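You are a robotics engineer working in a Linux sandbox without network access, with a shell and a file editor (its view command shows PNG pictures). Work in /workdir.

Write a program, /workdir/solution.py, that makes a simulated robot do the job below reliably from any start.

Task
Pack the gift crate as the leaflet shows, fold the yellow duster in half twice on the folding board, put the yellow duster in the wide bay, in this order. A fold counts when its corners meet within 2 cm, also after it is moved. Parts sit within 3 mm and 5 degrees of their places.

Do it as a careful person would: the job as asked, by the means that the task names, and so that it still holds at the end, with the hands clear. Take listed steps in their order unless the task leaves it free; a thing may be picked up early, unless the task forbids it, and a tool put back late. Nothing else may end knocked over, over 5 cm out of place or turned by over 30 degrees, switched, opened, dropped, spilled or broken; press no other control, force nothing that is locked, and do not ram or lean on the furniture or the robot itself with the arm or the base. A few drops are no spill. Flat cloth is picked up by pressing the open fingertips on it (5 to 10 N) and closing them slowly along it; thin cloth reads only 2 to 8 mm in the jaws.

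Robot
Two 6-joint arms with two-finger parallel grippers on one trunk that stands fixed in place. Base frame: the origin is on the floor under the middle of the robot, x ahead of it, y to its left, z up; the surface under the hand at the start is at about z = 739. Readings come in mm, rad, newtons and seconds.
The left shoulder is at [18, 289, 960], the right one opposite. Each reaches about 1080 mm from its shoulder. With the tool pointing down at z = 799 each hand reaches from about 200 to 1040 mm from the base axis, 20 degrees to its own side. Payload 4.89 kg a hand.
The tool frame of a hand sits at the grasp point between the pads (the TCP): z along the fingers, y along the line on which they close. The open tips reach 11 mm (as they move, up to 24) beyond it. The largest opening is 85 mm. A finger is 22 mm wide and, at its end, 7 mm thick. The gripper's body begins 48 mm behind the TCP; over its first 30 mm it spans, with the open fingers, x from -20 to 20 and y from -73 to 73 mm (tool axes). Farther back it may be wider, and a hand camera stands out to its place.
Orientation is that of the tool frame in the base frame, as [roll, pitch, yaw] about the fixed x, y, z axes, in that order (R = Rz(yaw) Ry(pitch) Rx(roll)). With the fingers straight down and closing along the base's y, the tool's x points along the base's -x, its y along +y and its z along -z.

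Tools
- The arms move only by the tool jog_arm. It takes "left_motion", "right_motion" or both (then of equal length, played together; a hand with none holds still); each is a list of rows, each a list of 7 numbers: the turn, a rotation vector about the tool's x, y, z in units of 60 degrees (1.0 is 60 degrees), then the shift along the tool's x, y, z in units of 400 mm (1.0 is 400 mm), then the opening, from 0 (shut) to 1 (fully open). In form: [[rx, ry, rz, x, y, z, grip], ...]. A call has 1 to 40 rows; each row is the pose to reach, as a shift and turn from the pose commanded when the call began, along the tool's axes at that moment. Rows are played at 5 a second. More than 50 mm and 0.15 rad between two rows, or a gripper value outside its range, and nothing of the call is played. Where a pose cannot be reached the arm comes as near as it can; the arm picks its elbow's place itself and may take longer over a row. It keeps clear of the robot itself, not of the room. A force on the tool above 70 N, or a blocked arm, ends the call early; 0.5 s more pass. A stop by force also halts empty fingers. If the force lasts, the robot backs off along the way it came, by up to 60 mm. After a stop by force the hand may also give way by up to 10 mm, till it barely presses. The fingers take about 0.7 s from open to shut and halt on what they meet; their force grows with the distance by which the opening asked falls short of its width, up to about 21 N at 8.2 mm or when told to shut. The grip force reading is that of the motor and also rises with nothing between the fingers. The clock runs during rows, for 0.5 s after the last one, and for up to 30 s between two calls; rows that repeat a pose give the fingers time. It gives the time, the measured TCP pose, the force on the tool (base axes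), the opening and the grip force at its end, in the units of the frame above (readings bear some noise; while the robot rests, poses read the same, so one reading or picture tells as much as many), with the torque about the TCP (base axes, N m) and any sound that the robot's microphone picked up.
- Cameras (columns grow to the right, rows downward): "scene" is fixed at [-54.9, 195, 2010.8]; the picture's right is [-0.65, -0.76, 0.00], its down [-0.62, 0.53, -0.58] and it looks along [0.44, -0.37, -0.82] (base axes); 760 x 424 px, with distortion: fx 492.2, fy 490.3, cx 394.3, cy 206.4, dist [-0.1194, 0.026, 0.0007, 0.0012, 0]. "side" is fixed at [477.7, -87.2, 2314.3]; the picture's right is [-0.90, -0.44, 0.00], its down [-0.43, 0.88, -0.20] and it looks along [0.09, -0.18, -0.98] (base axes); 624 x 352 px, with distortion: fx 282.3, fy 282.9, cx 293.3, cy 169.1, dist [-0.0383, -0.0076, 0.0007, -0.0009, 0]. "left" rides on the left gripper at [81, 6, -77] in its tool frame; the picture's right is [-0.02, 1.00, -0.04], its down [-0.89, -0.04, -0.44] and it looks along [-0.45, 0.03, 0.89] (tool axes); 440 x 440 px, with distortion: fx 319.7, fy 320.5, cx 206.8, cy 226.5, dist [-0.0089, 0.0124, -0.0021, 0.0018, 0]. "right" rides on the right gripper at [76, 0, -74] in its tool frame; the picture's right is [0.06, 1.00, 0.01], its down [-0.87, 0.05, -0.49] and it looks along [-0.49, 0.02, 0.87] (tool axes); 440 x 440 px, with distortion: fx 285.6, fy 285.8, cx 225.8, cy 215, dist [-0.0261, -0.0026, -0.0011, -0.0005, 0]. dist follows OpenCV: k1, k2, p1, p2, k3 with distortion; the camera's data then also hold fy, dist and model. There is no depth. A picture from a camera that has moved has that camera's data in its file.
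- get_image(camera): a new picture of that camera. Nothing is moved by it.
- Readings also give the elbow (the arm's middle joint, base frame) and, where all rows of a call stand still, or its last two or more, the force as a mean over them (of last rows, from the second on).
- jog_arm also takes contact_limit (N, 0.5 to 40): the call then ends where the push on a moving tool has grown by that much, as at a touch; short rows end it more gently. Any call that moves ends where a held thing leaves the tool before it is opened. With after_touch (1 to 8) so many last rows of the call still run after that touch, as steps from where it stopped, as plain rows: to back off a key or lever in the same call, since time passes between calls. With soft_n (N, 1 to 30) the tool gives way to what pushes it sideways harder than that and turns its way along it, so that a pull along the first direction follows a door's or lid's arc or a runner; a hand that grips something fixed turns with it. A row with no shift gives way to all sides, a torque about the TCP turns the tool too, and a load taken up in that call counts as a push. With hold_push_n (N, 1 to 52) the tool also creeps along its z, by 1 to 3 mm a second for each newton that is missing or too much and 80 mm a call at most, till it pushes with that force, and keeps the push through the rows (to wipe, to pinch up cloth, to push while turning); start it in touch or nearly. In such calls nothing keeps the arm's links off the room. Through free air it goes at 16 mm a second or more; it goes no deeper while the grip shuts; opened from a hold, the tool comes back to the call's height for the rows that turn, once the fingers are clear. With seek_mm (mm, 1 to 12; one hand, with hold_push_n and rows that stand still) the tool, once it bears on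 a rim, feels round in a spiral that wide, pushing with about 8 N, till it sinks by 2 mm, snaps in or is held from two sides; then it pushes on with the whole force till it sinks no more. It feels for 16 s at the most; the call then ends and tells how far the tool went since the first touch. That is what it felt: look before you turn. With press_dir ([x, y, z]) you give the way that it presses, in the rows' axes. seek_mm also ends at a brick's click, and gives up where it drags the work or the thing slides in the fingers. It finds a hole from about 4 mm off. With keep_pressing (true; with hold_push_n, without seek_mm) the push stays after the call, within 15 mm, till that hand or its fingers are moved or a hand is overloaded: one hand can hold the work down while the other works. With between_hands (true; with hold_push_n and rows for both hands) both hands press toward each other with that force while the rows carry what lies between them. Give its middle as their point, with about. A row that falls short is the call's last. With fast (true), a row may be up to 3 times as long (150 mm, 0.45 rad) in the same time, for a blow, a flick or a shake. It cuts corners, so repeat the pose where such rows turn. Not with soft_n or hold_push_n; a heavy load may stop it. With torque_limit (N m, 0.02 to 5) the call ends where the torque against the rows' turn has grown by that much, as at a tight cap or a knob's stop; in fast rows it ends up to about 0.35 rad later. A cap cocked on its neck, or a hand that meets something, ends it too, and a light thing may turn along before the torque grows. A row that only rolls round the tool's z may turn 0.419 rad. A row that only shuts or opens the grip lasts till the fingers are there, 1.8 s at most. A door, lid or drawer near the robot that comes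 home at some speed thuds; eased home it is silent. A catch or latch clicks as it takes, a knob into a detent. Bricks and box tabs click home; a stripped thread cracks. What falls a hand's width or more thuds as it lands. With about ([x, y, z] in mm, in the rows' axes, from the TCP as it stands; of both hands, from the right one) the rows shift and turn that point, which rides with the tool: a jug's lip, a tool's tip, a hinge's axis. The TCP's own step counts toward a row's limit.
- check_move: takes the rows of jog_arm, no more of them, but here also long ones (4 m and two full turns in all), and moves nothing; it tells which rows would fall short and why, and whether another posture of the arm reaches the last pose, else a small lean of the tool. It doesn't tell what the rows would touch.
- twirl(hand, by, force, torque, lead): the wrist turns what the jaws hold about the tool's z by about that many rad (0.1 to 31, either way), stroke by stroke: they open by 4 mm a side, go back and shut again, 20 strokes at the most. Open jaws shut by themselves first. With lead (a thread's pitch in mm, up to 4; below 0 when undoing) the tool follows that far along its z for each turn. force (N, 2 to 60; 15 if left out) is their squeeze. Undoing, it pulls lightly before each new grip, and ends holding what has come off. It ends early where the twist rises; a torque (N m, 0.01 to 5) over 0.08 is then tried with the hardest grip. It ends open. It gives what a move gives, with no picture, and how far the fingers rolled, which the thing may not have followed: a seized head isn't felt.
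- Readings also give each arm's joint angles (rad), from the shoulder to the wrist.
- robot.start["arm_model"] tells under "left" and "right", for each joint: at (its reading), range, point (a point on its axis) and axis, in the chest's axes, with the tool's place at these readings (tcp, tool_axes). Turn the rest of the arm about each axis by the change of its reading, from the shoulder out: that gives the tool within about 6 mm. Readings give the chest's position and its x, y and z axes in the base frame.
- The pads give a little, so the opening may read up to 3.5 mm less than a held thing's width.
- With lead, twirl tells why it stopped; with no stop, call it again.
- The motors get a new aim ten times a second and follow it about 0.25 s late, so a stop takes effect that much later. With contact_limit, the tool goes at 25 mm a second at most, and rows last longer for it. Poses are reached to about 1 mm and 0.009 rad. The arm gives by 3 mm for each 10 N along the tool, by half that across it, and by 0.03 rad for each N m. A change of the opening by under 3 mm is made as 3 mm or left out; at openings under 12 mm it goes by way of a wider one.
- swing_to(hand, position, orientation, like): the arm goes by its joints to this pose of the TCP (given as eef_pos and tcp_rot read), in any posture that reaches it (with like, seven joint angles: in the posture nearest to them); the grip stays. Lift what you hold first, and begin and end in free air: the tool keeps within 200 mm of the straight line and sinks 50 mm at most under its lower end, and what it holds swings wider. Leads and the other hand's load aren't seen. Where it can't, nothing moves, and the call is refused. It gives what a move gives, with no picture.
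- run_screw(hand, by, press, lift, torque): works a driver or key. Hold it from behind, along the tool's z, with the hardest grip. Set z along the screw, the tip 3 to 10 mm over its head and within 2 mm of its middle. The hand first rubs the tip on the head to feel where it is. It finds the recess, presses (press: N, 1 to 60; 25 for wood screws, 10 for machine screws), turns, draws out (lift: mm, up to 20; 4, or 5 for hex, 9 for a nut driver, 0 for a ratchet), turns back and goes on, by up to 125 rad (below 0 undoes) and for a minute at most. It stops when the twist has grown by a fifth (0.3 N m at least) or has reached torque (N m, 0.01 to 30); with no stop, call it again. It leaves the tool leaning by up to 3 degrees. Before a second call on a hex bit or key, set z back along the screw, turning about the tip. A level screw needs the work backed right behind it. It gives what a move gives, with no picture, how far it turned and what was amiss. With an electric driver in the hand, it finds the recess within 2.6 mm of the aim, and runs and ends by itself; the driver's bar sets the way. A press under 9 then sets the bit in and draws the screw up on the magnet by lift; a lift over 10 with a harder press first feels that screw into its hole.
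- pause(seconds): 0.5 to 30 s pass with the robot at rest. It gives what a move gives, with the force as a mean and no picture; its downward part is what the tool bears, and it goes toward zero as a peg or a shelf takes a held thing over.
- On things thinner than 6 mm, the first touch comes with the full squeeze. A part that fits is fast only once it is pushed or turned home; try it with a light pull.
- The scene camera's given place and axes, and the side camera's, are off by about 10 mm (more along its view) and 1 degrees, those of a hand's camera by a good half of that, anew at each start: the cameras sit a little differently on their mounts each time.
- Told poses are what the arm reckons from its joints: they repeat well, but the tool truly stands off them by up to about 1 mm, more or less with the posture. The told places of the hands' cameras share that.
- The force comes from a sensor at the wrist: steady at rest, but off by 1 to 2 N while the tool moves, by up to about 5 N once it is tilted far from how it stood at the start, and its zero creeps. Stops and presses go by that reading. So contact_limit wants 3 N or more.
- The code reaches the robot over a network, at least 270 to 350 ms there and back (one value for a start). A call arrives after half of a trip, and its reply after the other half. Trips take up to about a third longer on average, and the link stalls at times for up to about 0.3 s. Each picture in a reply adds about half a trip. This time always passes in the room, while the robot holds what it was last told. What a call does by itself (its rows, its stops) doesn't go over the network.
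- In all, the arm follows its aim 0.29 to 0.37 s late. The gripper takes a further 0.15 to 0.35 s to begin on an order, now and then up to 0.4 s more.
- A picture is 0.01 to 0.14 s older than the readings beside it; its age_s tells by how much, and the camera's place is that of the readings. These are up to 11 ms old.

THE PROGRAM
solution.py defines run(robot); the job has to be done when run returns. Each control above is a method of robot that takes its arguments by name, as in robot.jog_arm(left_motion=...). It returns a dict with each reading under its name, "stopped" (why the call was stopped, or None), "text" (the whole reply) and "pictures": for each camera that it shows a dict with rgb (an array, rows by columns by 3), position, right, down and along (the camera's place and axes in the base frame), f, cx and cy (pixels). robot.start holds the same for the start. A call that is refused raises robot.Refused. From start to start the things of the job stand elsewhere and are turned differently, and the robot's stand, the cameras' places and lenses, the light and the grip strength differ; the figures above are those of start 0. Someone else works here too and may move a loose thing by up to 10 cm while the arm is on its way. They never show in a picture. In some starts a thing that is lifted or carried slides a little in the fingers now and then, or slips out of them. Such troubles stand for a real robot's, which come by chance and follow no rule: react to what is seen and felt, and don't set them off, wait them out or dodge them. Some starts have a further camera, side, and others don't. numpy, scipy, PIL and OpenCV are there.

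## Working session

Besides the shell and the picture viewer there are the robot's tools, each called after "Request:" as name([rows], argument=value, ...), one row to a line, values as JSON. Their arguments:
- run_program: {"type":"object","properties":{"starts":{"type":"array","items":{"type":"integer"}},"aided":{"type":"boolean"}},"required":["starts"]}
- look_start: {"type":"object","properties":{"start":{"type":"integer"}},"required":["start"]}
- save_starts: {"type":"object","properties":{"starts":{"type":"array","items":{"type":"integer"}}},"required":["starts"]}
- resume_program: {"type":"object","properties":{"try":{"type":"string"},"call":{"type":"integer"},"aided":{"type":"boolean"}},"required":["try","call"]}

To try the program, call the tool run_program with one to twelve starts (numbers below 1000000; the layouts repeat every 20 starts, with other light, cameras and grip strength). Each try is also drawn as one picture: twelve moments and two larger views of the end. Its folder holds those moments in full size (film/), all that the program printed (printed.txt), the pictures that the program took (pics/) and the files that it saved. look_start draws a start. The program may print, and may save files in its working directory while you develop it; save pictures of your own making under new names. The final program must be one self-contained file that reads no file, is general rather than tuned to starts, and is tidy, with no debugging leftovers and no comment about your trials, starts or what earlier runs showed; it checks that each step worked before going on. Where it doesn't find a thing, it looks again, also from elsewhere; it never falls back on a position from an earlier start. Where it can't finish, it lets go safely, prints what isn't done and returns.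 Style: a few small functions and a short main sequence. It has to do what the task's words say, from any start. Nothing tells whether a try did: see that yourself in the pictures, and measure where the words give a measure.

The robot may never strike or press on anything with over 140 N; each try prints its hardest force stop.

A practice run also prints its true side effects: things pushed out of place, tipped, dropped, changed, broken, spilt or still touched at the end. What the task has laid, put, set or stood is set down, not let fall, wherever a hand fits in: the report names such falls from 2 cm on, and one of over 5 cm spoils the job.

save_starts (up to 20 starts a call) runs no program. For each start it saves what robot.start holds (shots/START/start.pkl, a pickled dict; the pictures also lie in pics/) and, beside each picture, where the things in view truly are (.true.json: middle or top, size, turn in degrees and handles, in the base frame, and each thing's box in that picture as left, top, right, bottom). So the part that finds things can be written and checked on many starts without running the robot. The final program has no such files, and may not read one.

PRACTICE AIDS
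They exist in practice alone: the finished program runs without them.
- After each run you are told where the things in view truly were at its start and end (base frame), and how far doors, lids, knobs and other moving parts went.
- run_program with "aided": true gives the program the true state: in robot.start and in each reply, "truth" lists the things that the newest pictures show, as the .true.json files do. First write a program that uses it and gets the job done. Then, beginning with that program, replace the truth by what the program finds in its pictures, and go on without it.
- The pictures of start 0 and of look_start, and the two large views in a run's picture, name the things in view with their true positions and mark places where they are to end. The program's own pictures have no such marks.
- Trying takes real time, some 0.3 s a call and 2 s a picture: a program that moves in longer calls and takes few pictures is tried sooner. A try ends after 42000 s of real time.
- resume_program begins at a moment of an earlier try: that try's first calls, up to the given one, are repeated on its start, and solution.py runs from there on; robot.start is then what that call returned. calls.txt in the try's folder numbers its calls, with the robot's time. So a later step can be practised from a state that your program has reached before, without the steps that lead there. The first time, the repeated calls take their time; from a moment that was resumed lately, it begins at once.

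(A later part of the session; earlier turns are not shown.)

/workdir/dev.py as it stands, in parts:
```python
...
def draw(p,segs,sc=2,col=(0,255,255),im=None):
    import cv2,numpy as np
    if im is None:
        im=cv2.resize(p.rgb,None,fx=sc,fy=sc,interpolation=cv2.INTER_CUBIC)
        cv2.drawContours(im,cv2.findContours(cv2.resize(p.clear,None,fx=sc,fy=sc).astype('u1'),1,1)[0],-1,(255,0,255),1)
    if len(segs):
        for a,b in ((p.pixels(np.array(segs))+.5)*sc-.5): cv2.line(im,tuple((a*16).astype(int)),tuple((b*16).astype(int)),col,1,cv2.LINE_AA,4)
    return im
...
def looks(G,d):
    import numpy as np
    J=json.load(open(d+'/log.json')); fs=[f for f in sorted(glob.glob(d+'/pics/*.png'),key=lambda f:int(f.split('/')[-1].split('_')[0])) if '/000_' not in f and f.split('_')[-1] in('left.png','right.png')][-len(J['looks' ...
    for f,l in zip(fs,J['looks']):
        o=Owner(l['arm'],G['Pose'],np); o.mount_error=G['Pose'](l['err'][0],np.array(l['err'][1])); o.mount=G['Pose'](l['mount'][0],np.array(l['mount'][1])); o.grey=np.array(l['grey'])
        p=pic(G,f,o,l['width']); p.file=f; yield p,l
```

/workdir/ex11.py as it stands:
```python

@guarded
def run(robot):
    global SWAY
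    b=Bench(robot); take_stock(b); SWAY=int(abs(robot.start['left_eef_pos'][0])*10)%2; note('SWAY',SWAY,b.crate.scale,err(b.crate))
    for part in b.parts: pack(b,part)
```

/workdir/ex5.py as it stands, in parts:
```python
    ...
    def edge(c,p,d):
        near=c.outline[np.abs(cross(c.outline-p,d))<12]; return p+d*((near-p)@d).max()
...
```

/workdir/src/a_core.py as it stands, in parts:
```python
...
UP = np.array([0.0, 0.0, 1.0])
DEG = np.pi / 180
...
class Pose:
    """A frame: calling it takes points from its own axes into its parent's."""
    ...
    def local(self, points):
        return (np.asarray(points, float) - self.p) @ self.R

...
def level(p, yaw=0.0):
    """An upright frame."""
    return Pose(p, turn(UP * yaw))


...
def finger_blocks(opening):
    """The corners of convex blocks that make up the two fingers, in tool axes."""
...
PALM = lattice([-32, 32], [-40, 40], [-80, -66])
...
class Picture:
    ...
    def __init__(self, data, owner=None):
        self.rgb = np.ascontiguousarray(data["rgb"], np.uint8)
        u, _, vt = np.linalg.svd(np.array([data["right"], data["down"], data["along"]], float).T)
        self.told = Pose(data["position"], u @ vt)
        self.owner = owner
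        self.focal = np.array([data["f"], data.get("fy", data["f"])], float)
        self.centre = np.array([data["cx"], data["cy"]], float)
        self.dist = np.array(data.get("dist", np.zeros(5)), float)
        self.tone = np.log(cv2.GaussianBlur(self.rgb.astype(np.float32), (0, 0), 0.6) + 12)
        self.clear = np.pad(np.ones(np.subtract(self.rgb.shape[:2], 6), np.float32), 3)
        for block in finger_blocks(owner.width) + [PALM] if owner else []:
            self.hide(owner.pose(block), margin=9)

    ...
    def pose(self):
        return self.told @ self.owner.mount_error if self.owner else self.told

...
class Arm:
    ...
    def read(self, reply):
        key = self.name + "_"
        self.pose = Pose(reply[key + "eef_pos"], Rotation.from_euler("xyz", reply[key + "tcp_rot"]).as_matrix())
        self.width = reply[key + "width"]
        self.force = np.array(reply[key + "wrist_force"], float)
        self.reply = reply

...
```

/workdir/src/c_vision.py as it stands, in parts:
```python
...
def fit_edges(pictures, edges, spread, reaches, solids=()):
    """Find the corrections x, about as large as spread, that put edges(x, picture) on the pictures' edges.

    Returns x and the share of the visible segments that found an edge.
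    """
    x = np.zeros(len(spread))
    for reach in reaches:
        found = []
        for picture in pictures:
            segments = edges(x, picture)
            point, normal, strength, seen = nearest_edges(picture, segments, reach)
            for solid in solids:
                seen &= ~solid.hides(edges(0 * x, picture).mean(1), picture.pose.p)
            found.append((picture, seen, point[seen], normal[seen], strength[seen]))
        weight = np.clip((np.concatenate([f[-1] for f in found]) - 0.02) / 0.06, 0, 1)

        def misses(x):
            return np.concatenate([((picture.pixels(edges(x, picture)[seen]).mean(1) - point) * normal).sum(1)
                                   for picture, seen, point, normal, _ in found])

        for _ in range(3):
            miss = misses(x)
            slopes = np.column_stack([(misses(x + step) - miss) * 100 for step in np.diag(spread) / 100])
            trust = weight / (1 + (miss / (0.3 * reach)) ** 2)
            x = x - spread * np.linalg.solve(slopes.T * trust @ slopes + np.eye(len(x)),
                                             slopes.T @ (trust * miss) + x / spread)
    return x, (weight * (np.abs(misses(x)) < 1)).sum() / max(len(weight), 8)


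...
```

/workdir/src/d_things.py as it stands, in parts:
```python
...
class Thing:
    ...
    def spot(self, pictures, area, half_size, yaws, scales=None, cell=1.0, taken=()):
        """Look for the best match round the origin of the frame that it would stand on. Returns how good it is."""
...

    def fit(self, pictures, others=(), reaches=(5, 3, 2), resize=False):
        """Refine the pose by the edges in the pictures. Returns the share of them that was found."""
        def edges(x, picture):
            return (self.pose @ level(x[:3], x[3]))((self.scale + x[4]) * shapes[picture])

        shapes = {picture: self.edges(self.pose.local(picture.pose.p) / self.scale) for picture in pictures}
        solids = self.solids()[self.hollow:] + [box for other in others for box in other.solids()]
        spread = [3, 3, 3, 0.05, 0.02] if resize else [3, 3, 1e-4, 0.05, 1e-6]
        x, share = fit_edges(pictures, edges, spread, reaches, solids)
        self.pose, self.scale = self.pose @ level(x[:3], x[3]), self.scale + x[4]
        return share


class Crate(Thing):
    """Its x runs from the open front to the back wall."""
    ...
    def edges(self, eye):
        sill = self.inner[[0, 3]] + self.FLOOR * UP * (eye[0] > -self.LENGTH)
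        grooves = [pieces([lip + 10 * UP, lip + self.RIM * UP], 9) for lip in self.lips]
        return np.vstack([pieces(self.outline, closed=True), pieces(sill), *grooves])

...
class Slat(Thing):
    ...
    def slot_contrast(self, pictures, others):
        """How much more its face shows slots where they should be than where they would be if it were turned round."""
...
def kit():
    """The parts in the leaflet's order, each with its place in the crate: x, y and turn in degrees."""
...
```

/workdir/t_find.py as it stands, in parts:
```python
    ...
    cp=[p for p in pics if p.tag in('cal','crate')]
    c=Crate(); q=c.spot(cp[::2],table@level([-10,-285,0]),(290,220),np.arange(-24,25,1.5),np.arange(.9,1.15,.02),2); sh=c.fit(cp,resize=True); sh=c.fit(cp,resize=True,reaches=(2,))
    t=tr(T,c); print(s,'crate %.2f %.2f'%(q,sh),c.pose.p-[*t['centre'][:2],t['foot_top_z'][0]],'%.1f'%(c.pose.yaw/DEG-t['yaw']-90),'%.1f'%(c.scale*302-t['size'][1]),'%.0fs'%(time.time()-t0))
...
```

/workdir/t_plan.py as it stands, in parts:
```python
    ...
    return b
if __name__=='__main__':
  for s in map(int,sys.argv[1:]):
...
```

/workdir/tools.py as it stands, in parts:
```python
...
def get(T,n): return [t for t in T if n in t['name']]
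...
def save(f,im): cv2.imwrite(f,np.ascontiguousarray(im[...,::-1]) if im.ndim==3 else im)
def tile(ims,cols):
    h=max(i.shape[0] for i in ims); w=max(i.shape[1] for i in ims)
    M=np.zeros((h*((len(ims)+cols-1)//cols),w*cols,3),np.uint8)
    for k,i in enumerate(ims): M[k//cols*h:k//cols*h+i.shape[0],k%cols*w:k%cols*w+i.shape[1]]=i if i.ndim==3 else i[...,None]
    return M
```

Request:
run_program(starts=[15,16,17,18,19,13], aided=true)

```text
start 15: the program ran to its end; ended at 162 s after 85 calls; force stops 0; side effects: crate long is still touched; picture: runs/029_start15/film.png
truly, at the start (base frame, mm): long pale divider middle [698.0, -300.0, 770.0], turned 85.0 degrees; short dark divider middle [768.0, -306.0, 770.0], turned 85.0 degrees; long pale divider middle [627.0, -286.0, 770.0], turned -95.0 degrees; short dark divider middle [733.0, -294.0, 770.0], turned 85.0 degrees; name board middle [663.0, -297.0, 770.0], turned 85.0 degrees; feed bottle middle [703.0, -430.0, 790.0], turned 36.0 degrees; twine spool middle [447.0, -239.0, 778.0], turned 125.0 degrees; oil bottle middle [426.0, -344.0, 790.0], turned -72.0 degrees; seedling pot middle [564.0, -397.0, 777.0], turned -113.0 degrees; wax jar middle [535.0, -313.0, 777.0], turned -73.0 degrees; seedling pot middle [553.0, -202.0, 777.0], turned 85.0 degrees; yellow duster middle [627.0, 192.0, 766.0], its own corners [[680.0, 298.0, 766.0], [702.0, 229.0, 767.0], [557.0, 103.0, 750.0], [537.0, 246.0, 751.0]], 34% lying open; folding board top [637.0, 217.0, 750.0], turned -95.0 degrees; wide bay top [534.0, -64.0, 751.0], turned -92.0 degrees; gift crate middle [594.0, -67.0, 769.0], turned -92.0 degrees; wooden pot middle [812.0, -616.0, 1215.0], turned -93.0 degrees
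truly, at the end (base frame, mm): long pale divider middle [686.0, -69.0, 771.0], turned 88.0 degrees; short dark divider middle [768.0, -306.0, 770.0], turned 85.0 degrees; long pale divider middle [627.0, -71.0, 821.0], turned -92.0 degrees; short dark divider middle [733.0, -294.0, 770.0], turned 85.0 degrees; name board middle [663.0, -297.0, 770.0], turned 85.0 degrees; feed bottle middle [703.0, -430.0, 790.0], turned 36.0 degrees; twine spool middle [447.0, -239.0, 778.0], turned 125.0 degrees; oil bottle middle [426.0, -344.0, 790.0], turned -72.0 degrees; seedling pot middle [564.0, -397.0, 777.0], turned -113.0 degrees; wax jar middle [535.0, -313.0, 777.0], turned -73.0 degrees; seedling pot middle [553.0, -202.0, 777.0], turned 85.0 degrees; yellow duster middle [627.0, 192.0, 766.0], its own corners [[680.0, 298.0, 766.0], [702.0, 229.0, 767.0], [557.0, 103.0, 750.0], [537.0, 246.0, 751.0]], 34% lying open; folding board top [637.0, 217.0, 750.0], turned -95.0 degrees; wide bay top [535.0, -64.0, 751.0], turned -92.0 degrees; gift crate middle [595.0, -67.0, 769.0], turned -92.0 degrees; leaflet middle [981.0, -130.0, 884.0], turned -95.0 degrees

start 16: the program ran to its end; ended at 157 s after 86 calls; force stops 0; side effects: crate long is still touched; picture: runs/029_start16/film.png
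truly, at the start (base frame, mm): long pale divider middle [654.0, -365.0, 756.0], turned -97.0 degrees; short dark divider middle [584.0, -356.0, 756.0], turned -97.0 degrees; long pale divider middle [689.0, -369.0, 756.0], turned -97.0 degrees; short dark divider middle [551.0, -342.0, 756.0], turned 82.0 degrees; name board middle [619.0, -360.0, 756.0], turned 83.0 degrees; feed bottle middle [376.0, -310.0, 776.0], turned -155.0 degrees; twine spool middle [460.0, -279.0, 764.0], turned -144.0 degrees; oil bottle middle [750.0, -434.0, 776.0], turned -111.0 degrees; seedling pot middle [488.0, -374.0, 763.0], turned 30.0 degrees; wax jar middle [379.0, -426.0, 763.0], turned -175.0 degrees; seedling pot middle [408.0, -368.0, 763.0], turned 59.0 degrees; yellow duster middle [565.0, 167.0, 753.0], its own corners [[657.0, 207.0, 741.0], [653.0, 131.0, 748.0], [440.0, 138.0, 736.0], [592.0, 226.0, 747.0]], 31% lying open; folding board top [582.0, 159.0, 736.0], turned -97.0 degrees; wide bay top [459.0, -123.0, 737.0], turned -101.0 degrees; gift crate middle [518.0, -134.0, 755.0], turned -101.0 degrees; leaflet middle [881.0, -173.0, 859.0], turned -103.0 degrees
truly, at the end (base frame, mm): long pale divider middle [607.0, -151.0, 757.0], turned -101.0 degrees; short dark divider middle [584.0, -356.0, 756.0], turned -97.0 degrees; long pale divider middle [549.0, -140.0, 808.0], turned -101.0 degrees; short dark divider middle [551.0, -342.0, 756.0], turned 82.0 degrees; name board middle [619.0, -360.0, 756.0], turned 83.0 degrees; feed bottle middle [376.0, -310.0, 776.0], turned -155.0 degrees; twine spool middle [460.0, -279.0, 764.0], turned -144.0 degrees; oil bottle middle [750.0, -434.0, 776.0], turned -111.0 degrees; seedling pot middle [488.0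, -374.0, 763.0], turned 30.0 degrees; wax jar middle [379.0, -426.0, 763.0], turned -175.0 degrees; seedling pot middle [408.0, -368.0, 763.0], turned 59.0 degrees; yellow duster middle [565.0, 167.0, 753.0], its own corners [[657.0, 207.0, 741.0], [653.0, 131.0, 748.0], [440.0, 138.0, 736.0], [592.0, 226.0, 747.0]], 31% lying open; folding board top [582.0, 159.0, 736.0], turned -97.0 degrees; wide bay top [458.0, -123.0, 737.0], turned -101.0 degrees; gift crate middle [517.0, -134.0, 755.0], turned -101.0 degrees; leaflet middle [881.0, -173.0, 859.0], turned -103.0 degrees

start 17: the program ran to its end; ended at 159 s after 85 calls; force stops 0; side effects: crate long is still touched; picture: runs/029_start17/film.png
truly, at the start (base frame, mm): long pale divider middle [770.0, -334.0, 769.0], turned -93.0 degrees; short dark divider middle [702.0, -330.0, 769.0], turned -93.0 degrees; long pale divider middle [803.0, -336.0, 769.0], turned -93.0 degrees; short dark divider middle [736.0, -337.0, 769.0], turned -91.0 degrees; name board middle [669.0, -329.0, 769.0], turned -93.0 degrees; feed bottle middle [501.0, -344.0, 788.0], turned 110.0 degrees; twine spool middle [571.0, -255.0, 776.0], turned -96.0 degrees; oil bottle middle [473.0, -214.0, 788.0], turned -116.0 degrees; seedling pot middle [623.0, -432.0, 776.0], turned -78.0 degrees; wax jar middle [467.0, -416.0, 775.0], turned -11.0 degrees; seedling pot middle [592.0, -375.0, 776.0], turned -85.0 degrees; yellow duster middle [652.0, 225.0, 766.0], its own corners [[739.0, 288.0, 762.0], [727.0, 206.0, 754.0], [546.0, 185.0, 751.0], [614.0, 319.0, 751.0]], 35% lying open; folding board top [660.0, 182.0, 750.0], turned -93.0 degrees; wide bay top [564.0, -109.0, 751.0], turned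 -102.0 degrees; gift crate middle [620.0, -121.0, 768.0], turned -102.0 degrees
truly, at the end (base frame, mm): long pale divider middle [706.0, -140.0, 770.0], turned -103.0 degrees; short dark divider middle [702.0, -330.0, 769.0], turned -93.0 degrees; long pale divider middle [650.0, -126.0, 819.0], turned -102.0 degrees; short dark divider middle [736.0, -337.0, 769.0], turned -91.0 degrees; name board middle [669.0, -329.0, 769.0], turned -93.0 degrees; feed bottle middle [501.0, -344.0, 788.0], turned 110.0 degrees; twine spool middle [571.0, -255.0, 776.0], turned -96.0 degrees; oil bottle middle [473.0, -214.0, 788.0], turned -116.0 degrees; seedling pot middle [623.0, -432.0, 776.0], turned -78.0 degrees; wax jar middle [467.0, -416.0, 775.0], turned -11.0 degrees; seedling pot middle [592.0, -375.0, 776.0], turned -85.0 degrees; yellow duster middle [652.0, 225.0, 766.0], its own corners [[739.0, 288.0, 762.0], [727.0, 206.0, 754.0], [546.0, 185.0, 751.0], [614.0, 319.0, 751.0]], 35% lying open; folding board top [660.0, 182.0, 750.0], turned -93.0 degrees; wide bay top [564.0, -108.0, 751.0], turned -103.0 degrees; gift crate middle [620.0, -121.0, 768.0], turned -103.0 degrees; leaflet middle [965.0, -209.0, 871.0], turned -82.0 degrees

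start 18: the program ran to its end; ended at 330 s after 177 calls; force stops 0; side effects: none; picture: runs/029_start18/film.png
truly, at the start (base frame, mm): long pale divider middle [797.0, -71.0, 771.0], turned -78.0 degrees; short dark divider middle [722.0, -72.0, 771.0], turned -78.0 degrees; long pale divider middle [831.0, -49.0, 771.0], turned -78.0 degrees; short dark divider middle [758.0, -64.0, 771.0], turned -78.0 degrees; name board middle [685.0, -80.0, 771.0], turned -78.0 degrees; feed bottle middle [533.0, -170.0, 793.0], turned -108.0 degrees; twine spool middle [468.0, -50.0, 779.0], turned -133.0 degrees; oil bottle middle [562.0, -32.0, 793.0], turned 16.0 degrees; seedling pot middle [758.0, -198.0, 779.0], turned -172.0 degrees; wax jar middle [633.0, -210.0, 778.0], turned -98.0 degrees; seedling pot middle [607.0, -124.0, 779.0], turned 73.0 degrees; yellow duster middle [536.0, 347.0, 765.0], its own corners [[554.0, 463.0, 771.0], [609.0, 414.0, 754.0], [471.0, 249.0, 750.0], [509.0, 396.0, 769.0]], 32% lying open; folding board top [550.0, 412.0, 750.0], turned -78.0 degrees; wide bay top [556.0, 109.0, 751.0], turned -68.0 degrees; wooden pot middle [959.0, -333.0, 1213.0], turned -76.0 degrees; gift crate middle [615.0, 134.0, 770.0], turned -68.0 degrees
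truly, at the end (base frame, mm): long pale divider middle [705.0, 170.0, 772.0], turned -68.0 degrees; short dark divider middle [714.0, 140.0, 772.0], turned 23.0 degrees; long pale divider middle [647.0, 146.0, 772.0], turned -67.0 degrees; short dark divider middle [690.0, 197.0, 772.0], turned 23.0 degrees; name board middle [685.0, -80.0, 771.0], turned -78.0 degrees; feed bottle middle [533.0, -170.0, 793.0], turned -108.0 degrees; twine spool middle [741.0, 183.0, 804.0], turned -89.0 degrees; oil bottle middle [562.0, -32.0, 793.0], turned 16.0 degrees; seedling pot middle [758.0, -198.0, 779.0], turned -172.0 degrees; wax jar middle [633.0, -210.0, 778.0], turned -98.0 degrees; seedling pot middle [607.0, -124.0, 779.0], turned 73.0 degrees; yellow duster middle [536.0, 347.0, 765.0], its own corners [[554.0, 463.0, 771.0], [609.0, 414.0, 754.0], [471.0, 249.0, 750.0], [509.0, 396.0, 769.0]], 32% lying open; folding board top [550.0, 412.0, 750.0], turned -78.0 degrees; wide bay top [558.0, 109.0, 751.0], turned -68.0 degrees; gift crate middle [617.0, 133.0, 770.0], turned -68.0 degrees; leaflet middle [942.0, 204.0, 878.0], turned -68.0 degrees

start 19: the program ran to its end; ended at 447 s after 231 calls; force stops 0; side effects: crate name is still touched; picture: runs/029_start19/film.png
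truly, at the start (base frame, mm): long pale divider middle [810.0, -266.0, 755.0], turned -92.0 degrees; short dark divider middle [740.0, -271.0, 755.0], turned -91.0 degrees; long pale divider middle [844.0, -254.0, 755.0], turned -91.0 degrees; short dark divider middle [775.0, -271.0, 755.0], turned -91.0 degrees; name board middle [705.0, -270.0, 755.0], turned -91.0 degrees; feed bottle middle [519.0, -257.0, 775.0], turned 136.0 degrees; twine spool middle [609.0, -166.0, 763.0], turned -139.0 degrees; oil bottle middle [626.0, -239.0, 775.0], turned -83.0 degrees; seedling pot middle [738.0, -385.0, 762.0], turned -152.0 degrees; wax jar middle [662.0, -353.0, 762.0], turned -65.0 degrees; seedling pot middle [573.0, -313.0, 762.0], turned 152.0 degrees; yellow duster middle [656.0, 215.0, 751.0], its own corners [[744.0, 301.0, 750.0], [744.0, 229.0, 745.0], [563.0, 155.0, 736.0], [555.0, 273.0, 736.0]], 35% lying open; folding board top [679.0, 240.0, 736.0], turned -91.0 degrees; wide bay top [589.0, -32.0, 736.0], turned -99.0 degrees; gift crate middle [648.0, -41.0, 754.0], turned -99.0 degrees
truly, at the end (base frame, mm): long pale divider middle [680.0, -46.0, 756.0], turned -99.0 degrees; short dark divider middle [739.0, -25.0, 756.0], turned -8.0 degrees; long pale divider middle [738.0, -54.0, 756.0], turned -99.0 degrees; short dark divider middle [730.0, -82.0, 756.0], turned -8.0 degrees; name board middle [483.0, -16.0, 806.0], turned -99.0 degrees; feed bottle middle [782.0, -4.0, 781.0], turned 158.0 degrees; twine spool middle [767.0, -60.0, 769.0], turned -147.0 degrees; oil bottle middle [700.0, -106.0, 781.0], turned -61.0 degrees; seedling pot middle [580.0, -90.0, 768.0], turned -8.0 degrees; wax jar middle [588.0, -32.0, 768.0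], turned -12.0 degrees; seedling pot middle [596.0, 25.0, 768.0], turned 172.0 degrees; yellow duster middle [656.0, 215.0, 751.0], its own corners [[744.0, 301.0, 750.0], [744.0, 229.0, 745.0], [563.0, 155.0, 736.0], [555.0, 273.0, 736.0]], 35% lying open; folding board top [679.0, 240.0, 736.0], turned -91.0 degrees; wide bay top [589.0, -32.0, 736.0], turned -99.0 degrees; gift crate middle [648.0, -41.0, 754.0], turned -99.0 degrees

start 13: the program ran to its end; ended at 153 s after 84 calls; force stops 0; side effects: crate long is still touched; picture: runs/029_start13/film.png
truly, at the start (base frame, mm): long pale divider middle [829.0, 63.0, 772.0], turned -77.0 degrees; short dark divider middle [761.0, 48.0, 772.0], turned -77.0 degrees; long pale divider middle [727.0, 40.0, 772.0], turned 103.0 degrees; short dark divider middle [795.0, 56.0, 772.0], turned -77.0 degrees; name board middle [863.0, 71.0, 772.0], turned 103.0 degrees; feed bottle middle [584.0, -3.0, 792.0], turned 75.0 degrees; twine spool middle [658.0, -40.0, 780.0], turned 153.0 degrees; oil bottle middle [597.0, -100.0, 792.0], turned 27.0 degrees; seedling pot middle [533.0, -33.0, 779.0], turned -76.0 degrees; wax jar middle [559.0, 80.0, 779.0], turned -110.0 degrees; seedling pot middle [660.0, 96.0, 779.0], turned 20.0 degrees; yellow duster middle [571.0, 527.0, 769.0], its own corners [[622.0, 634.0, 770.0], [665.0, 566.0, 757.0], [501.0, 420.0, 753.0], [473.0, 575.0, 753.0]], 37% lying open; wide bay top [562.0, 227.0, 753.0], turned -79.0 degrees; gift crate middle [621.0, 238.0, 771.0], turned -79.0 degrees
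truly, at the end (base frame, mm): long pale divider middle [652.0, 246.0, 823.0], turned -79.0 degrees; short dark divider middle [761.0, 48.0, 772.0], turned -77.0 degrees; long pale divider middle [710.0, 256.0, 773.0], turned 101.0 degrees; short dark divider middle [795.0, 56.0, 772.0], turned -77.0 degrees; name board middle [863.0, 71.0, 772.0], turned 103.0 degrees; feed bottle middle [584.0, -3.0, 792.0], turned 75.0 degrees; twine spool middle [658.0, -40.0, 780.0], turned 153.0 degrees; oil bottle middle [597.0, -100.0, 792.0], turned 27.0 degrees; seedling pot middle [533.0, -33.0, 779.0], turned -76.0 degrees; wax jar middle [559.0, 80.0, 779.0], turned -110.0 degrees; seedling pot middle [660.0, 96.0, 779.0], turned 20.0 degrees; yellow duster middle [571.0, 527.0, 769.0], its own corners [[622.0, 634.0, 770.0], [665.0, 566.0, 757.0], [501.0, 420.0, 753.0], [473.0, 575.0, 753.0]], 37% lying open; wide bay top [563.0, 227.0, 753.0], turned -79.0 degrees; gift crate middle [621.0, 238.0, 771.0], turned -79.0 degrees; leaflet middle [977.0, 222.0, 887.0], turned -72.0 degrees
```

```bash
cd /workdir; cat runs/029_start15/notes.txt | cut -c1-150 | head -70
```

```text
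86 spot long divider 0.66
86 spot long divider 0.63
86 spot short divider 0.71
86 spot short divider 0.65
86 spot twine spool 0.81
86 spot feed bottle 0.57
86 spot oil bottle 0.72
86 spot seedling pot 0.68
86 spot seedling pot 0.63
86 spot wax jar 0.81
86 spot name board 0.75
86 slots 0.136
86 slots 0.113
86 SWAY 1 1.0365084545150003 (-0.3 0.3 -0.9 y0 t0)
86 PLAN long divider right -20
111 confirm long divider 0.79 0.79 [ 0.95 -0.73 -0.  ] (-0.1 -0.0 -1.2 y-0 t0)
120 grip None 5.2 5.4 (0.5 -0.2 -1.1 y-0 t0)
125 held 5.2 (-0.0 -0.4 -0.4 y0 t0)
125 confirm gift crate 0.36 0.97 [ 0.59  1.54 -0.  ] (-0.9 -1.2 -0.9 y0 t0)
127 held 5.2 (0.7 -0.6 -0.8 y0 t0)
127 confirm gift crate 0.27 0.93 [-0.13 -0.12 -0.  ] (-0.8 -1.1 -0.9 y0 t0)
133 mouth None [-0.3 -0.4 -0.8] [0.04, -0.05, 0.03]
137 down 0.3 [0.3 0.  0. ] (0.5 0.4 -1.0 y0 t0)
143 confirm gift crate 0.5 0.86 [ 0.77 -0.15 -0.  ] (-0.5 -0.9 -0.9 y0 t0)
143 confirm long divider 0.8 0.82 [ 1.49  0.36 -0.  ] (-0.9 -0.1 -0.7 y1 t0)
143 SET long divider [1.68 1.13 0.  ] (1.7 0.5 -0.7 y0 t0)
143 PLAN long divider right 0
146 confirm long divider 0.78 0.89 [ 2.3  -0.01 -0.  ] (-2.1 -0.2 -1.2 y0 t0)
154 grip None 5.2 5.4 (-2.7 0.3 -1.3 y0 t0)
159 held 5.2 (-3.1 -0.0 -1.2 y-1 t0)
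159 confirm gift crate 0.62 0.95 [-0.41 -0.1  -0.  ] (-0.1 -0.8 -0.9 y0 t0)
161 held 5.2 (-2.8 -0.3 -0.9 y0 t0)
161 confirm gift crate 0.32 0.59 [-64.05   0.4   -0.  ] (63.9 -1.0 -0.9 y0 t0)
161 CRASH  @ seated)
  File "solution.py", line 978, in lower
    stopped = arm.play([pose @ Pose([0, y, 0]) + z * UP for y, z in zip(sway, rim + np.linspace(1.5, -5, 19))], contact_limit=12)
  File "solution.py", line 281, in play
    return play({self: poses}, opening, **options)
  File "solution.py", line 1243, in play
    s=_play(paths,opening,**o)
  File "solution.py", line 302, in play
    reply = next(iter(paths)).robot.jog_arm(**rows, **options)
           ~~~~~~~~~~~~^^
Refused: row 1 steps farther than a row can; nothing moved
```

```bash
cd /workdir && for s in 18 19; do echo == $s; grep -v "spot\|mouth None\|held" runs/029_start$s/notes.txt | sed -E 's/confirm //; s/ divider//; s/ -?0\.  \]/]/; s/ +/ /g; s/0\././g; s/ y-?0 t0//; s/gift //' | grep -v '^ ' | cut -d' ' -f2- | cut -c1-90 | tr '\n' ';' | sed 's/PLAN/\n/g'; done; grep -h "slots\|SWAY" runs/029*/notes.txt | tr '\n' ' '
```

```text
== 18
slots -.163;slots -.502;SWAY 1 1.097563656715288 (-.1 .2 -.3);
 long left 10;long .55 .87 [-.81 -.45] (.9 .1 -.7);grip None 5.1 5.8 (1.2 .6 -.5);crate .44 .9 [ .56 -.6 ] (-.7 .8 -.3);crate .29 .9 [-.3 -.46 ] (-.4 1.3 -.3 y-1 t0);down .3 [.1 . 1.5] (1.0 -.2 -.5);crate .4 .83 [ .07 .39] (-.4 .9 -.3);long .76 1.0 [-.55 -.25] (1.3 .2 -.3);SET long [-.68 -.18 ] (-.2 -.4 -.3 y1 t0);
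 long left 10;long .61 .78 [-1.14 -.68] (.7 .6 -.7);grip None 5.1 5.8 (.6 -.2 -1.1);crate .56 .94 [-.43 .31] (.0 .6 -.3);crate .28 .72 [7.8 .13] (-7.8 .4 -.3);mouth stopped in row 18 (left hand): the force on the tool changed by as much as was asked;down 47.1 [.2 .1 1.5] (1.1 .7 -3.3);crate .38 .85 [-7.25 .15] (-.6 .3 -.3);long .49 .43 [4.66 3.24] (-4.4 -1.6 43.7 y-1 t0);SET long [ 4.51 -4. ] (-.2 -6.2 43.7);
 short left 0;short .61 .94 [ .15 .27] (-.6 -.1 -.7);grip None 5.1 5.8 (.1 -.2 -.7);crate .37 .89 [ .45 .14] (-1.0 .1 -.3 y-1 t0);crate .22 .89 [-.16 -.26] (-.8 .4 -.3 y-1 t0);down 17.0 [ . .8 -.5] (.6 .1 3.8 y-0 t7);crate .27 .94 [ .37 -.57 ] (-.7 -.3 -.3);short .5 .83 [5.5 .82] (-5.2 -.6 19.7 y1 t7);SET short [ 5.04 1.66] (.5 1.5 19.7 y-0 t7);
 short left 0;short .79 .93 [ .3 .19] (-.4 .3 -.7);grip None 5.1 5.8 (-.2 -.0 -.6);crate .37 .83 [-.69 -.18] (.0 -.2 -.3);crate .27 .72 [ .54 -.06] (-.5 -.1 -.3);down 1.4 [ .6 -.4 -.8] (-.3 -.3 5.7 y-0 t8);crate .37 .89 [ .86 .18] (-1.4 -.3 -.3);short .64 .9 [ .38 -.32] (-.3 -.3 -.3 y-1 t0);SET short [-.46 -.46 ] (.6 -.4 -.3);
 twine spool left 0;twine spool .59 .78 [.52 .3 ] (-.6 .1 -.2);grip None 45.1 45.5 (-.6 1.2 -.3);crate .35 .78 [-.45 .03] (-.9 -.3 -.3);crate .24 .75 [-67.01 -1.44 ] (66.1 .5 -.3 y-1 t0);down 43.2 [ .4 -.4 1. ] (-.0 .2 .6);crate .26 .64 [ .84 -1.48] (66.2 .8 -.3 y-1 t0);twine spool -.1 .52 [ -8.97 -29.52 ] (78.0 9.1 18.8 y-0 t55);SET twine spool [ -2.24 -3.94 ] (4.9 -3.6 18.8 y-0 t55);CRASH Traceback (most recent call last):;the twine spool is not to be found;;== 19
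slots -.219;slots -.156;SWAY 1 1.0205353866973708 (-.8 -.2 -.4);
 long right -10;long .71 .95 [-.27 .06] (.0 .2 -.6 y-1 t0);grip None 4.8 5.4 (.3 .3 -.5);crate .5 .96 [ .02 -.05] (-.9 -.2 -.4);crate .3 .91 [-.56 -.14 ] (-.3 -.0 -.4);down .4 [.4 .2 .4] (.4 .7 -.5);crate .5 .9 [ .56 .05] (-.8 -.1 -.4 y-1 t0);long .77 1.0 [ .81 -.01] (-.3 .5 -.1 y1 t0);SET long [.47 .55] (.3 .2 -.1);
 long right -20;long .75 1.0 [-.14 .23 ] (.1 .6 -.6);grip None 4.8 5.4 (-.2 .7 -.6 y-0 t1);crate .49 .97 [.11 .03] (-1.0 -.1 -.4);crate .35 .97 [-.04 -.11 ] (-.9 .0 -.4 y-1 t0);down .3 [ . -.1 .4] (.2 .6 -.5);crate .56 .89 [-.61 .14] (-1.3 -.3 -.4 y-1 t0);long .76 1.0 [-.19 .39] (-.2 .5 -.1);SET long [-.38 -.21 ] (-.3 -1.1 -.1 y-1 t0);
 short right 0;short .66 .71 [ .09 -.39 ] (.3 -.2 -.6);grip None 4.8 5.4 (.7 .1 -.6);crate .42 .93 [ .29 -.14 ] (-1.6 -.1 -.4);crate .29 .87 [.06 .27] (-1.7 -.4 -.4);down .3 [-.3 -.1 4.4] (-.6 .1 -.3);crate .4 .88 [ .23 -.18 ] (-.9 -.1 -.4);short .61 .86 [ .72 .16] (-.9 .4 -.1);SET short [ .49 .35] (.5 .8 -.1 y1 t0);
 short right -10;short .66 .91 [ .3 -.26 ] (-.2 -.0 -.6);grip None 4.8 5.4 (.4 -.0 -1.1);crate .57 .9 [-.37 -.26] (-.5 .2 -.4 y-1 t0);crate .43 .86 [ .01 .02] (-.5 .2 -.4 y-1 t0);down 1.1 [ . -.4 .9] (.3 -.4 -1.1);crate .63 .87 [-.01 .13] (-.5 .0 -.4 y-1 t0);short .65 .89 [ .54 -.48] (-.1 .3 -.1);SET short [ .63 -.37 ] (1.0 -.1 -.1);
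 twine spool right 0;twine spool .85 .88 [-.2 .45 ] (-.4 -.7 .4);grip None 42.0 42.4 (.0 -.1 -.2);crate .35 .91 [.5 .21] (-1.0 -.2 -.4 y-1 t0);crate .27 .87 [-.14 -.08] (-.9 -.1 -.4 y-1 t0);down 1.1 [. .2 .2] (-.3 -.2 -.3 y0 t1);crate .31 .9 [ .11 .08] (-1.0 -.2 -.4 y-1 t0);twine spool .81 .63 [-1.27 -1.65 ] (1.2 .2 .8);SET twine spool [-1.38 -1.72 ] (.8 -1.4 .8);
 feed bottle right 0;feed bottle .67 .81 [.3 .35] (-1.1 -.0 .1);grip None 22.5 22.6 (-1.8 .3 -.3);crate .33 .91 [ . -.03 ] (-1.0 -.1 -.4 y-1 t0);crate .29 .63 [7.31 .2 ] (-8.3 -.3 -.4 y-1 t0);down .9 [.1 . .3] (-1.7 -.4 -.4);crate .25 .78 [-68.76 -.07 ] (6.5 -.3 -.4 y-1 t0);feed bottle .63 .76 [ .4 -.11 ] (-1.5 -.2 .5);SET feed bottle [69.22 -.02 ] (7.5 -.7 .5);
 oil bottle right 0;oil bottle .71 .95 [.03 .09] (-.4 -.2 .1);grip None 22.5 22.6 (-.0 .0 .3);crate .42 .78 [ 1.95 -.45] (58.5 .3 -.4 y-1 t0);crate .32 .88 [-.28 .69 ] (58.8 -.3 -.4);down .2 [. .2 .4] (-.5 .2 .3);crate .26 .88 [-.28 .1 ] (59.1 -.3 -.4);oil bottle .66 .92 [.99 .02] (-.8 -.2 .5);SET oil bottle [1.18 .52] (-58.5 .2 .5);
 seedling pot right 0;seedling pot .66 .9 [ .2 .04] (-.6 .8 -.3);grip None 44.8 44.4 (-.5 1.0 -.4);crate .41 .63 [-1.91 -.07 ] (7.0 -.5 -.4 y-1 t0);crate .25 .51 [-5.55 -.15 ] (12.5 -.6 -.4 y-1 t0);down .3 [.3 .5 .5] (-.3 1.2 -.2);crate .37 .6 [-.41 .13 ] (12.9 -.4 -.4 y-1 t0);seedling pot .65 .88 [.24 .44] (.3 .8 .1);SET seedling pot [-.18 .27] (-121.9 1.0 .1);
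 seedling pot right 10;seedling pot .62 .85 [-.02 -.12] (-.2 .1 -.3 y1 t0);grip None 44.8 44.4 (-.1 1.7 -.6 y1 t0);crate .31 .39 [ 2.2 -.28] (118.7 -.2 -.4 y-1 t0);crate .29 .7 [-2.02 -.06 ] (12.7 -.3 -.4 y-1 t0);down .4 [ .1 -.4 1.1] (.4 1.7 -.3);crate .34 .76 [.17 .23] (12.6 -.6 -.4 y-1 t0);seedling pot .65 .82 [-.23 1.48 ] (.3 .6 .1 y1 t0);SET seedling pot [ .04 -1.73] (-12.9 -1.7 .1);
 wax jar right 0;wax jar .79 .92 [.13 .3 ] (-1.1 -.5 .4);grip None 44.0 44.2 (-1.0 .2 -.4);crate .31 .6 [ .38 -.12] (12.2 -.2 -.4 y-1 t0);crate .32 .68 [-.66 .24] (12.9 -.4 -.4 y-1 t0);down 1.1 [.8 .1 .5] (-1.2 .6 -.3);crate .37 .64 [ .02 .05] (12.8 -.5 -.4 y-1 t0);wax jar .83 .95 [-.29 .24 ] (-.3 .0 .8);SET wax jar [-.37 -.18 ] (-121.4 .1 .8);
 name board right 0;name board .62 .7 [ .14 .24] (-.1 .6 -.6);grip None 4.8 5.4 (-.2 .0 -.4);crate .12 .53 [98.04 -1.42 ] (22.8 1.2 -.4);crate .09 .54 [-152.13 -.67 ] (174.9 -1.6 -.4 y-1 t0);CRASH @ seated);row 1 steps farther than a row can; nothing moved;;76 slots -0.222 76 slots -0.499 76 SWAY 0 1.0264955156547884 (-0.1 -0.2 -0.9 y0 t0) 86 slots 0.136 86 slots 0.113 86 SWAY 1 1.0365084545150003 (-0.3 0.3 -0.9 y0 t0) 82 slots -0.623 82 slots 0.0 82 SWAY 1 1.037325323976507 (0.5 0.2 0.5 y-0 t0) 83 slots -0.17 83 slots -0.347 83 SWAY 1 0.9897240384939658 (-0.7 -0.4 -0.2 y0 t0) 84 slots -0.163 84 slots -0.502 84 SWAY 1 1.097563656715288 (-0.1 0.2 -0.3 y-0 t0) 82 slots -0.219 82 slots -0.156 82 SWAY 1 1.0205353866973708 (-0.8 -0.2 -0.4 y-0 t0) 
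```

```bash
cd /workdir
cat > t_hand.py <<'E'
from t_find import *
KEY={'long divider':'long pale','short divider':'short dark'}
def scene(l,sc):
    T=list(l['truth']); D=[]
    for d in [Crate(),*kit()]:
        t=get(T,KEY.get(d.name,d.name))
        if t:
            t=t[0]; T.remove(t); d.scale=sc; h=(d.RIM if isinstance(d,Crate) else d.height)*sc
            d.pose=level(np.array(t['centre'])-h/2*UP,(t['yaw']+90*isinstance(d,Crate))*DEG); d.t=t; D.append(d)
    return D
def held_looks(d):
    sc=float([x for x in open(d+'/notes.txt') if 'SWAY' in x][0].split()[3])
    for p,l in looks(globals(),d):
        if l['width']<60:
            D=scene(l,sc); tcp=p.owner.pose; yield p,D,min(D[1:],key=lambda o:np.linalg.norm(o.pose([0,0,o.height])-tcp.p))
if __name__=='__main__':
    ims=[]
    for k,(p,D,h) in enumerate(held_looks('runs/029_start19')):
        if k in(1,3,5,7,9,11,13,15): ims.append(draw(p,h.pose(h.scale*h.edges(h.pose.local(p.pose.p)))[::2],1)[::-1,::-1])
    save('v/a.png',tile(ims,4))
E
python3 t_hand.py
```

```text
(no output)
```

View /workdir/v/a.png

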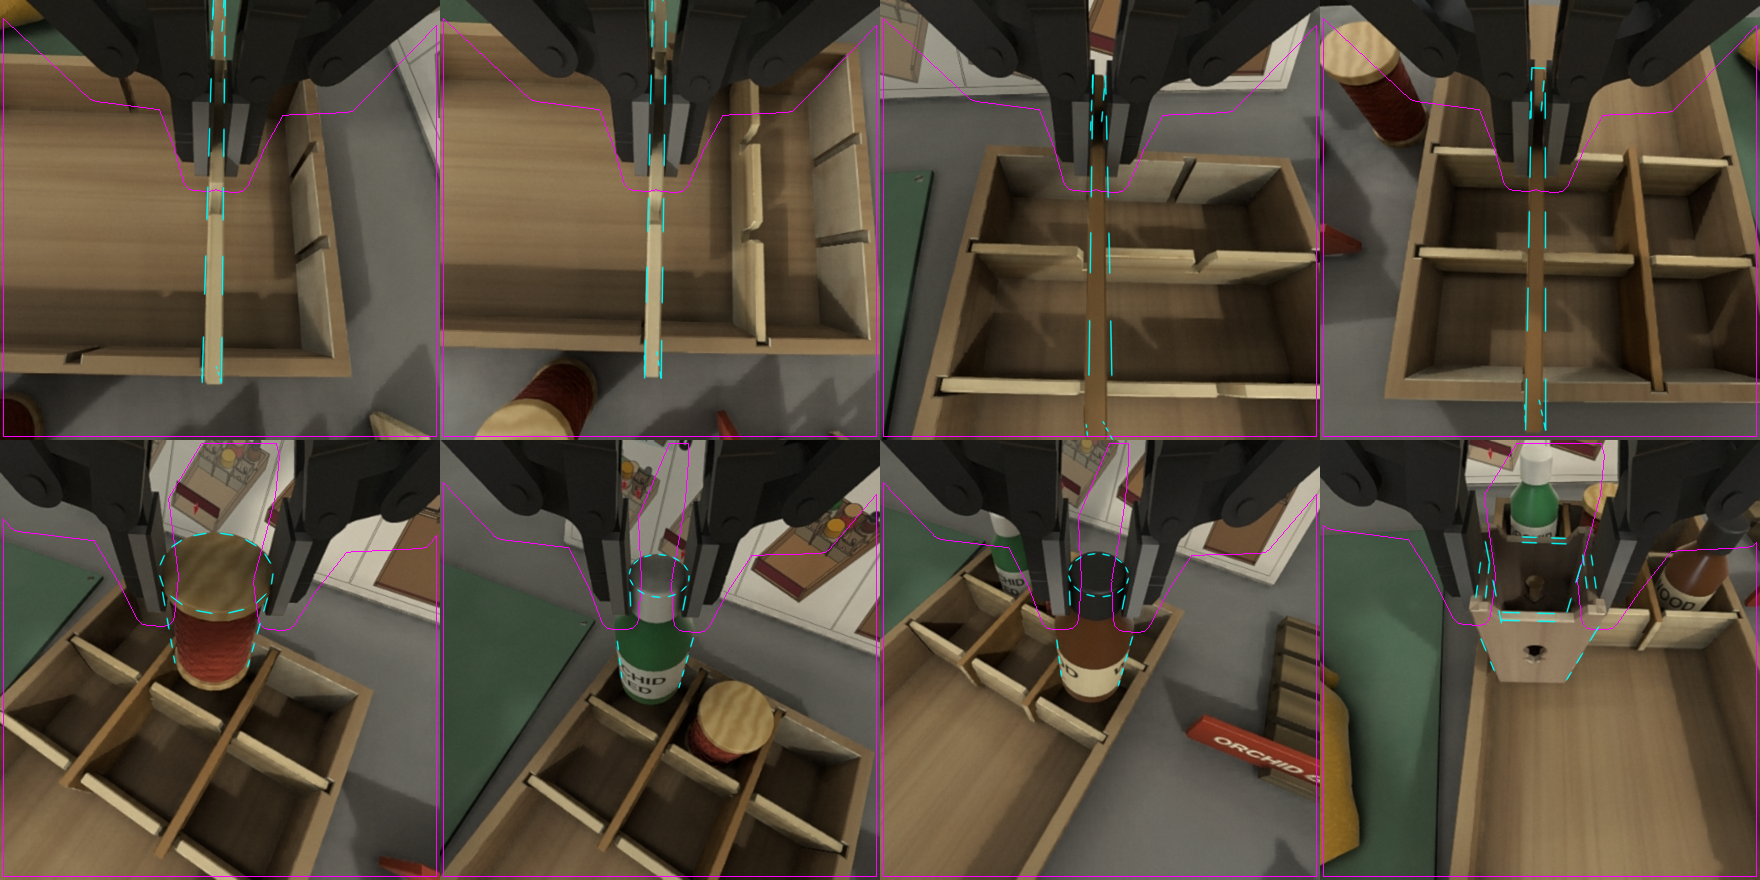

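```bash
cd /workdir && python3 - <<'E'
s=open('src/a_core.py').read()
s=s.replace("finger_blocks(owner.width) + [PALM]","finger_blocks(owner.width + 4) + [PALM]"); open('src/a_core.py','w').write(s)
s=open('src/c_vision.py').read()
s=s.replace('''    return x, (weight * (np.abs(misses(x)) < 1)).sum() / max(len(weight), 8)''','''    telling = slopes[:, :2] ** 2
    return x, ((weight * (np.abs(misses(x)) < 1.3)) @ telling / (telling.sum(0) + 2)).min()''').replace("Returns x and the share of the visible segments that found an edge.","Returns x and the share of the visible segments that found an edge, for the worse of x's first two directions.")
open('src/c_vision.py','w').write(s)
s=open('src/d_things.py').read()
s=s.replace("def fit(self, pictures, others=(), reaches=(5, 3, 2), resize=False):","def fit(self, pictures, others=(), lift=1e-4, growth=1e-6):").replace('''        spread = [3, 3, 3, 0.05, 0.02] if resize else [3, 3, 1e-4, 0.05, 1e-6]
        x, share = fit_edges(pictures, edges, spread, reaches, solids)''','''        x, share = fit_edges(pictures, edges, [3, 3, lift, 0.05, growth], (6, 4, 3, 2), solids)''')
open('src/d_things.py','w').write(s)
E
sed -i 's/sh=c.fit(cp,resize=True); sh=c.fit(cp,resize=True,reaches=(2,))/sh=c.fit(cp,(),3,.02)/' t_find.py
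cat > t_x.py <<'E'
from t_hand import *
rng=np.random.default_rng(0)
for d in ('runs/029_start19','runs/029_start18','runs/029_start15'):
    A=[];B=[]
    for k,(p,D,h) in enumerate(held_looks(d)):
        c=D[0]; P=c.pose; A.append([c.fit([p],D[1:],.3),*P.local(c.pose.p)]); b=[]
        for e in ([8,0],[-15,0],[58,0],[0,7],[30,30]): c.pose=P@Pose([*e,0]); q=c.fit([p],D[1:],.3); b.append(q*(np.linalg.norm(c.pose.p-P.p)>3))
        B.append(max(b))
    A=np.array(A); print(A[:,0],A[:,1:].mean(0),A[:,1:].std(0),'\n  false',np.array(B))
L=list(looks(globals(),'runs/029_start17')); g={l['arm']:np.array(l['grey']) for p,l in L}; ims=[]
for p,l in L[:30]:
    if 'take_stock' not in l['by'][:3] or 'views' not in l['by']: continue
    D=scene(l,.99); S=[o for o in D if 'short' in o.name]; print(p.file[-14:],[(round(o.slot_contrast([p],[x for x in D if x is not o]),3),o.pose.local(p.pose.p).round()) for o in S])
E
python3 t_x.py
```

```text
[0.9  1.   0.86 0.98 0.89 0.82 0.9  0.86 0.86 0.91 0.86 0.79 0.91 0.98 0.68 0.96 0.82 0.82 0.98 0.97 0.98 0.77] [1.05 0.28 0.11] [0.82 0.3  0.1 ] 
  false [0.66 0.6  0.58 0.76 0.56 0.61 0.62 0.62 0.55 0.76 0.57 0.54 0.48 0.61 0.48 0.61 0.56 0.79 0.64 0.52 0.52 0.76]
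[0.96 0.87 0.94 0.96 0.9  0.7  0.81 0.99 0.83 0.88] [ 0.7  -0.35 -0.04] [0.59 0.5  0.09] 
  false [0.74 0.72 0.8  0.77 0.47 0.73 0.58 0.54 0.5  0.56]
[0.89 1.   0.99 0.97] [0.74 0.97 0.13] [0.2  0.1  0.05] 
  false [0.78 0.71 0.5  0.56]
s/023_left.png [(np.float64(0.0), array([-166.,   51.,  242.])), (np.float64(0.0), array([-171.,   22.,  242.]))]
s/025_left.png [(np.float64(-0.011), array([ -29., -134.,  217.])), (np.float64(0.013), array([ -40., -167.,  217.]))]
s/028_left.png [(np.float64(0.0), array([-130.,  -53.,  236.])), (np.float64(0.0), array([-138.,  -82.,  236.]))]
/049_right.png [(np.float64(0.0), array([  1.,  28., 213.])), (np.float64(0.0), array([ -5.,  -7., 213.]))]
/052_right.png [(np.float64(0.062), array([  -7., -106.,  239.])), (np.float64(0.027), array([ -17., -140.,  239.]))]
/054_right.png [(np.float64(0.0), array([ 78., -41., 256.])), (np.float64(0.0), array([ 70., -78., 256.]))]
/056_right.png [(np.float64(0.0), array([ -7., -65., 306.])), (np.float64(0.011), array([-15., -99., 306.]))]
```

```bash
cd /workdir && cat > t_x.py <<'E'
from t_hand import *
import t_find
src=open('src/c_vision.py').read()
for lo,hi,tol in ((.02,.08,1.3),(.06,.14,1.),(.1,.2,1.)):
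    exec(src.replace("((weight * (np.abs(misses(x)) < 1.3))",f"((np.clip((np.concatenate([f[-1] for f in found]) - {lo}) / {hi-lo}, 0, 1) * (np.abs(misses(x)) < {tol}))"),t_find.__dict__)
    A=[]
    for d in ('runs/029_start19','runs/029_start18','runs/029_start15','runs/029_start16'):
        for k,(p,D,h) in enumerate(held_looks(d)):
            if k%2: continue
            c=D[0]; P=c.pose; b=[]
            for e in ([0,0],[-15,0],[30,30],[-20,-40]): c.pose=P@Pose([*e,0]); b.append(c.fit([p],D[1:],.3))
            A.append(b)
    print(lo,np.percentile(A,[0,10,50,90,100],axis=0).T)
L=list(looks(globals(),'runs/029_start17')); g={l['arm']:np.array(l['grey']) for p,l in L}; ims=[]
for p,l in L:
    if p.file[-13:-10] in('052','056') or p.file[-12:-9]=='025': ims.append(cv2.resize(p.rgb[::-1,::-1][120:400,60:380],None,fx=1.6,fy=1.6))
save('v/a.png',tile(ims,3))
E
python3 t_x.py
```

```text
0.02 [[0.68 0.82 0.9  0.99 1.  ]
 [0.11 0.15 0.23 0.38 0.45]
 [0.   0.04 0.11 0.26 0.28]
 [0.05 0.05 0.14 0.25 0.33]]
0.06 [[0.53 0.57 0.79 0.88 0.94]
 [0.01 0.02 0.09 0.31 0.34]
 [0.   0.   0.03 0.11 0.18]
 [0.   0.   0.03 0.05 0.17]]
0.1 [[0.28 0.49 0.68 0.79 0.83]
 [0.01 0.01 0.05 0.22 0.34]
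 [0.   0.   0.01 0.03 0.08]
 [0.   0.   0.01 0.03 0.05]]
```

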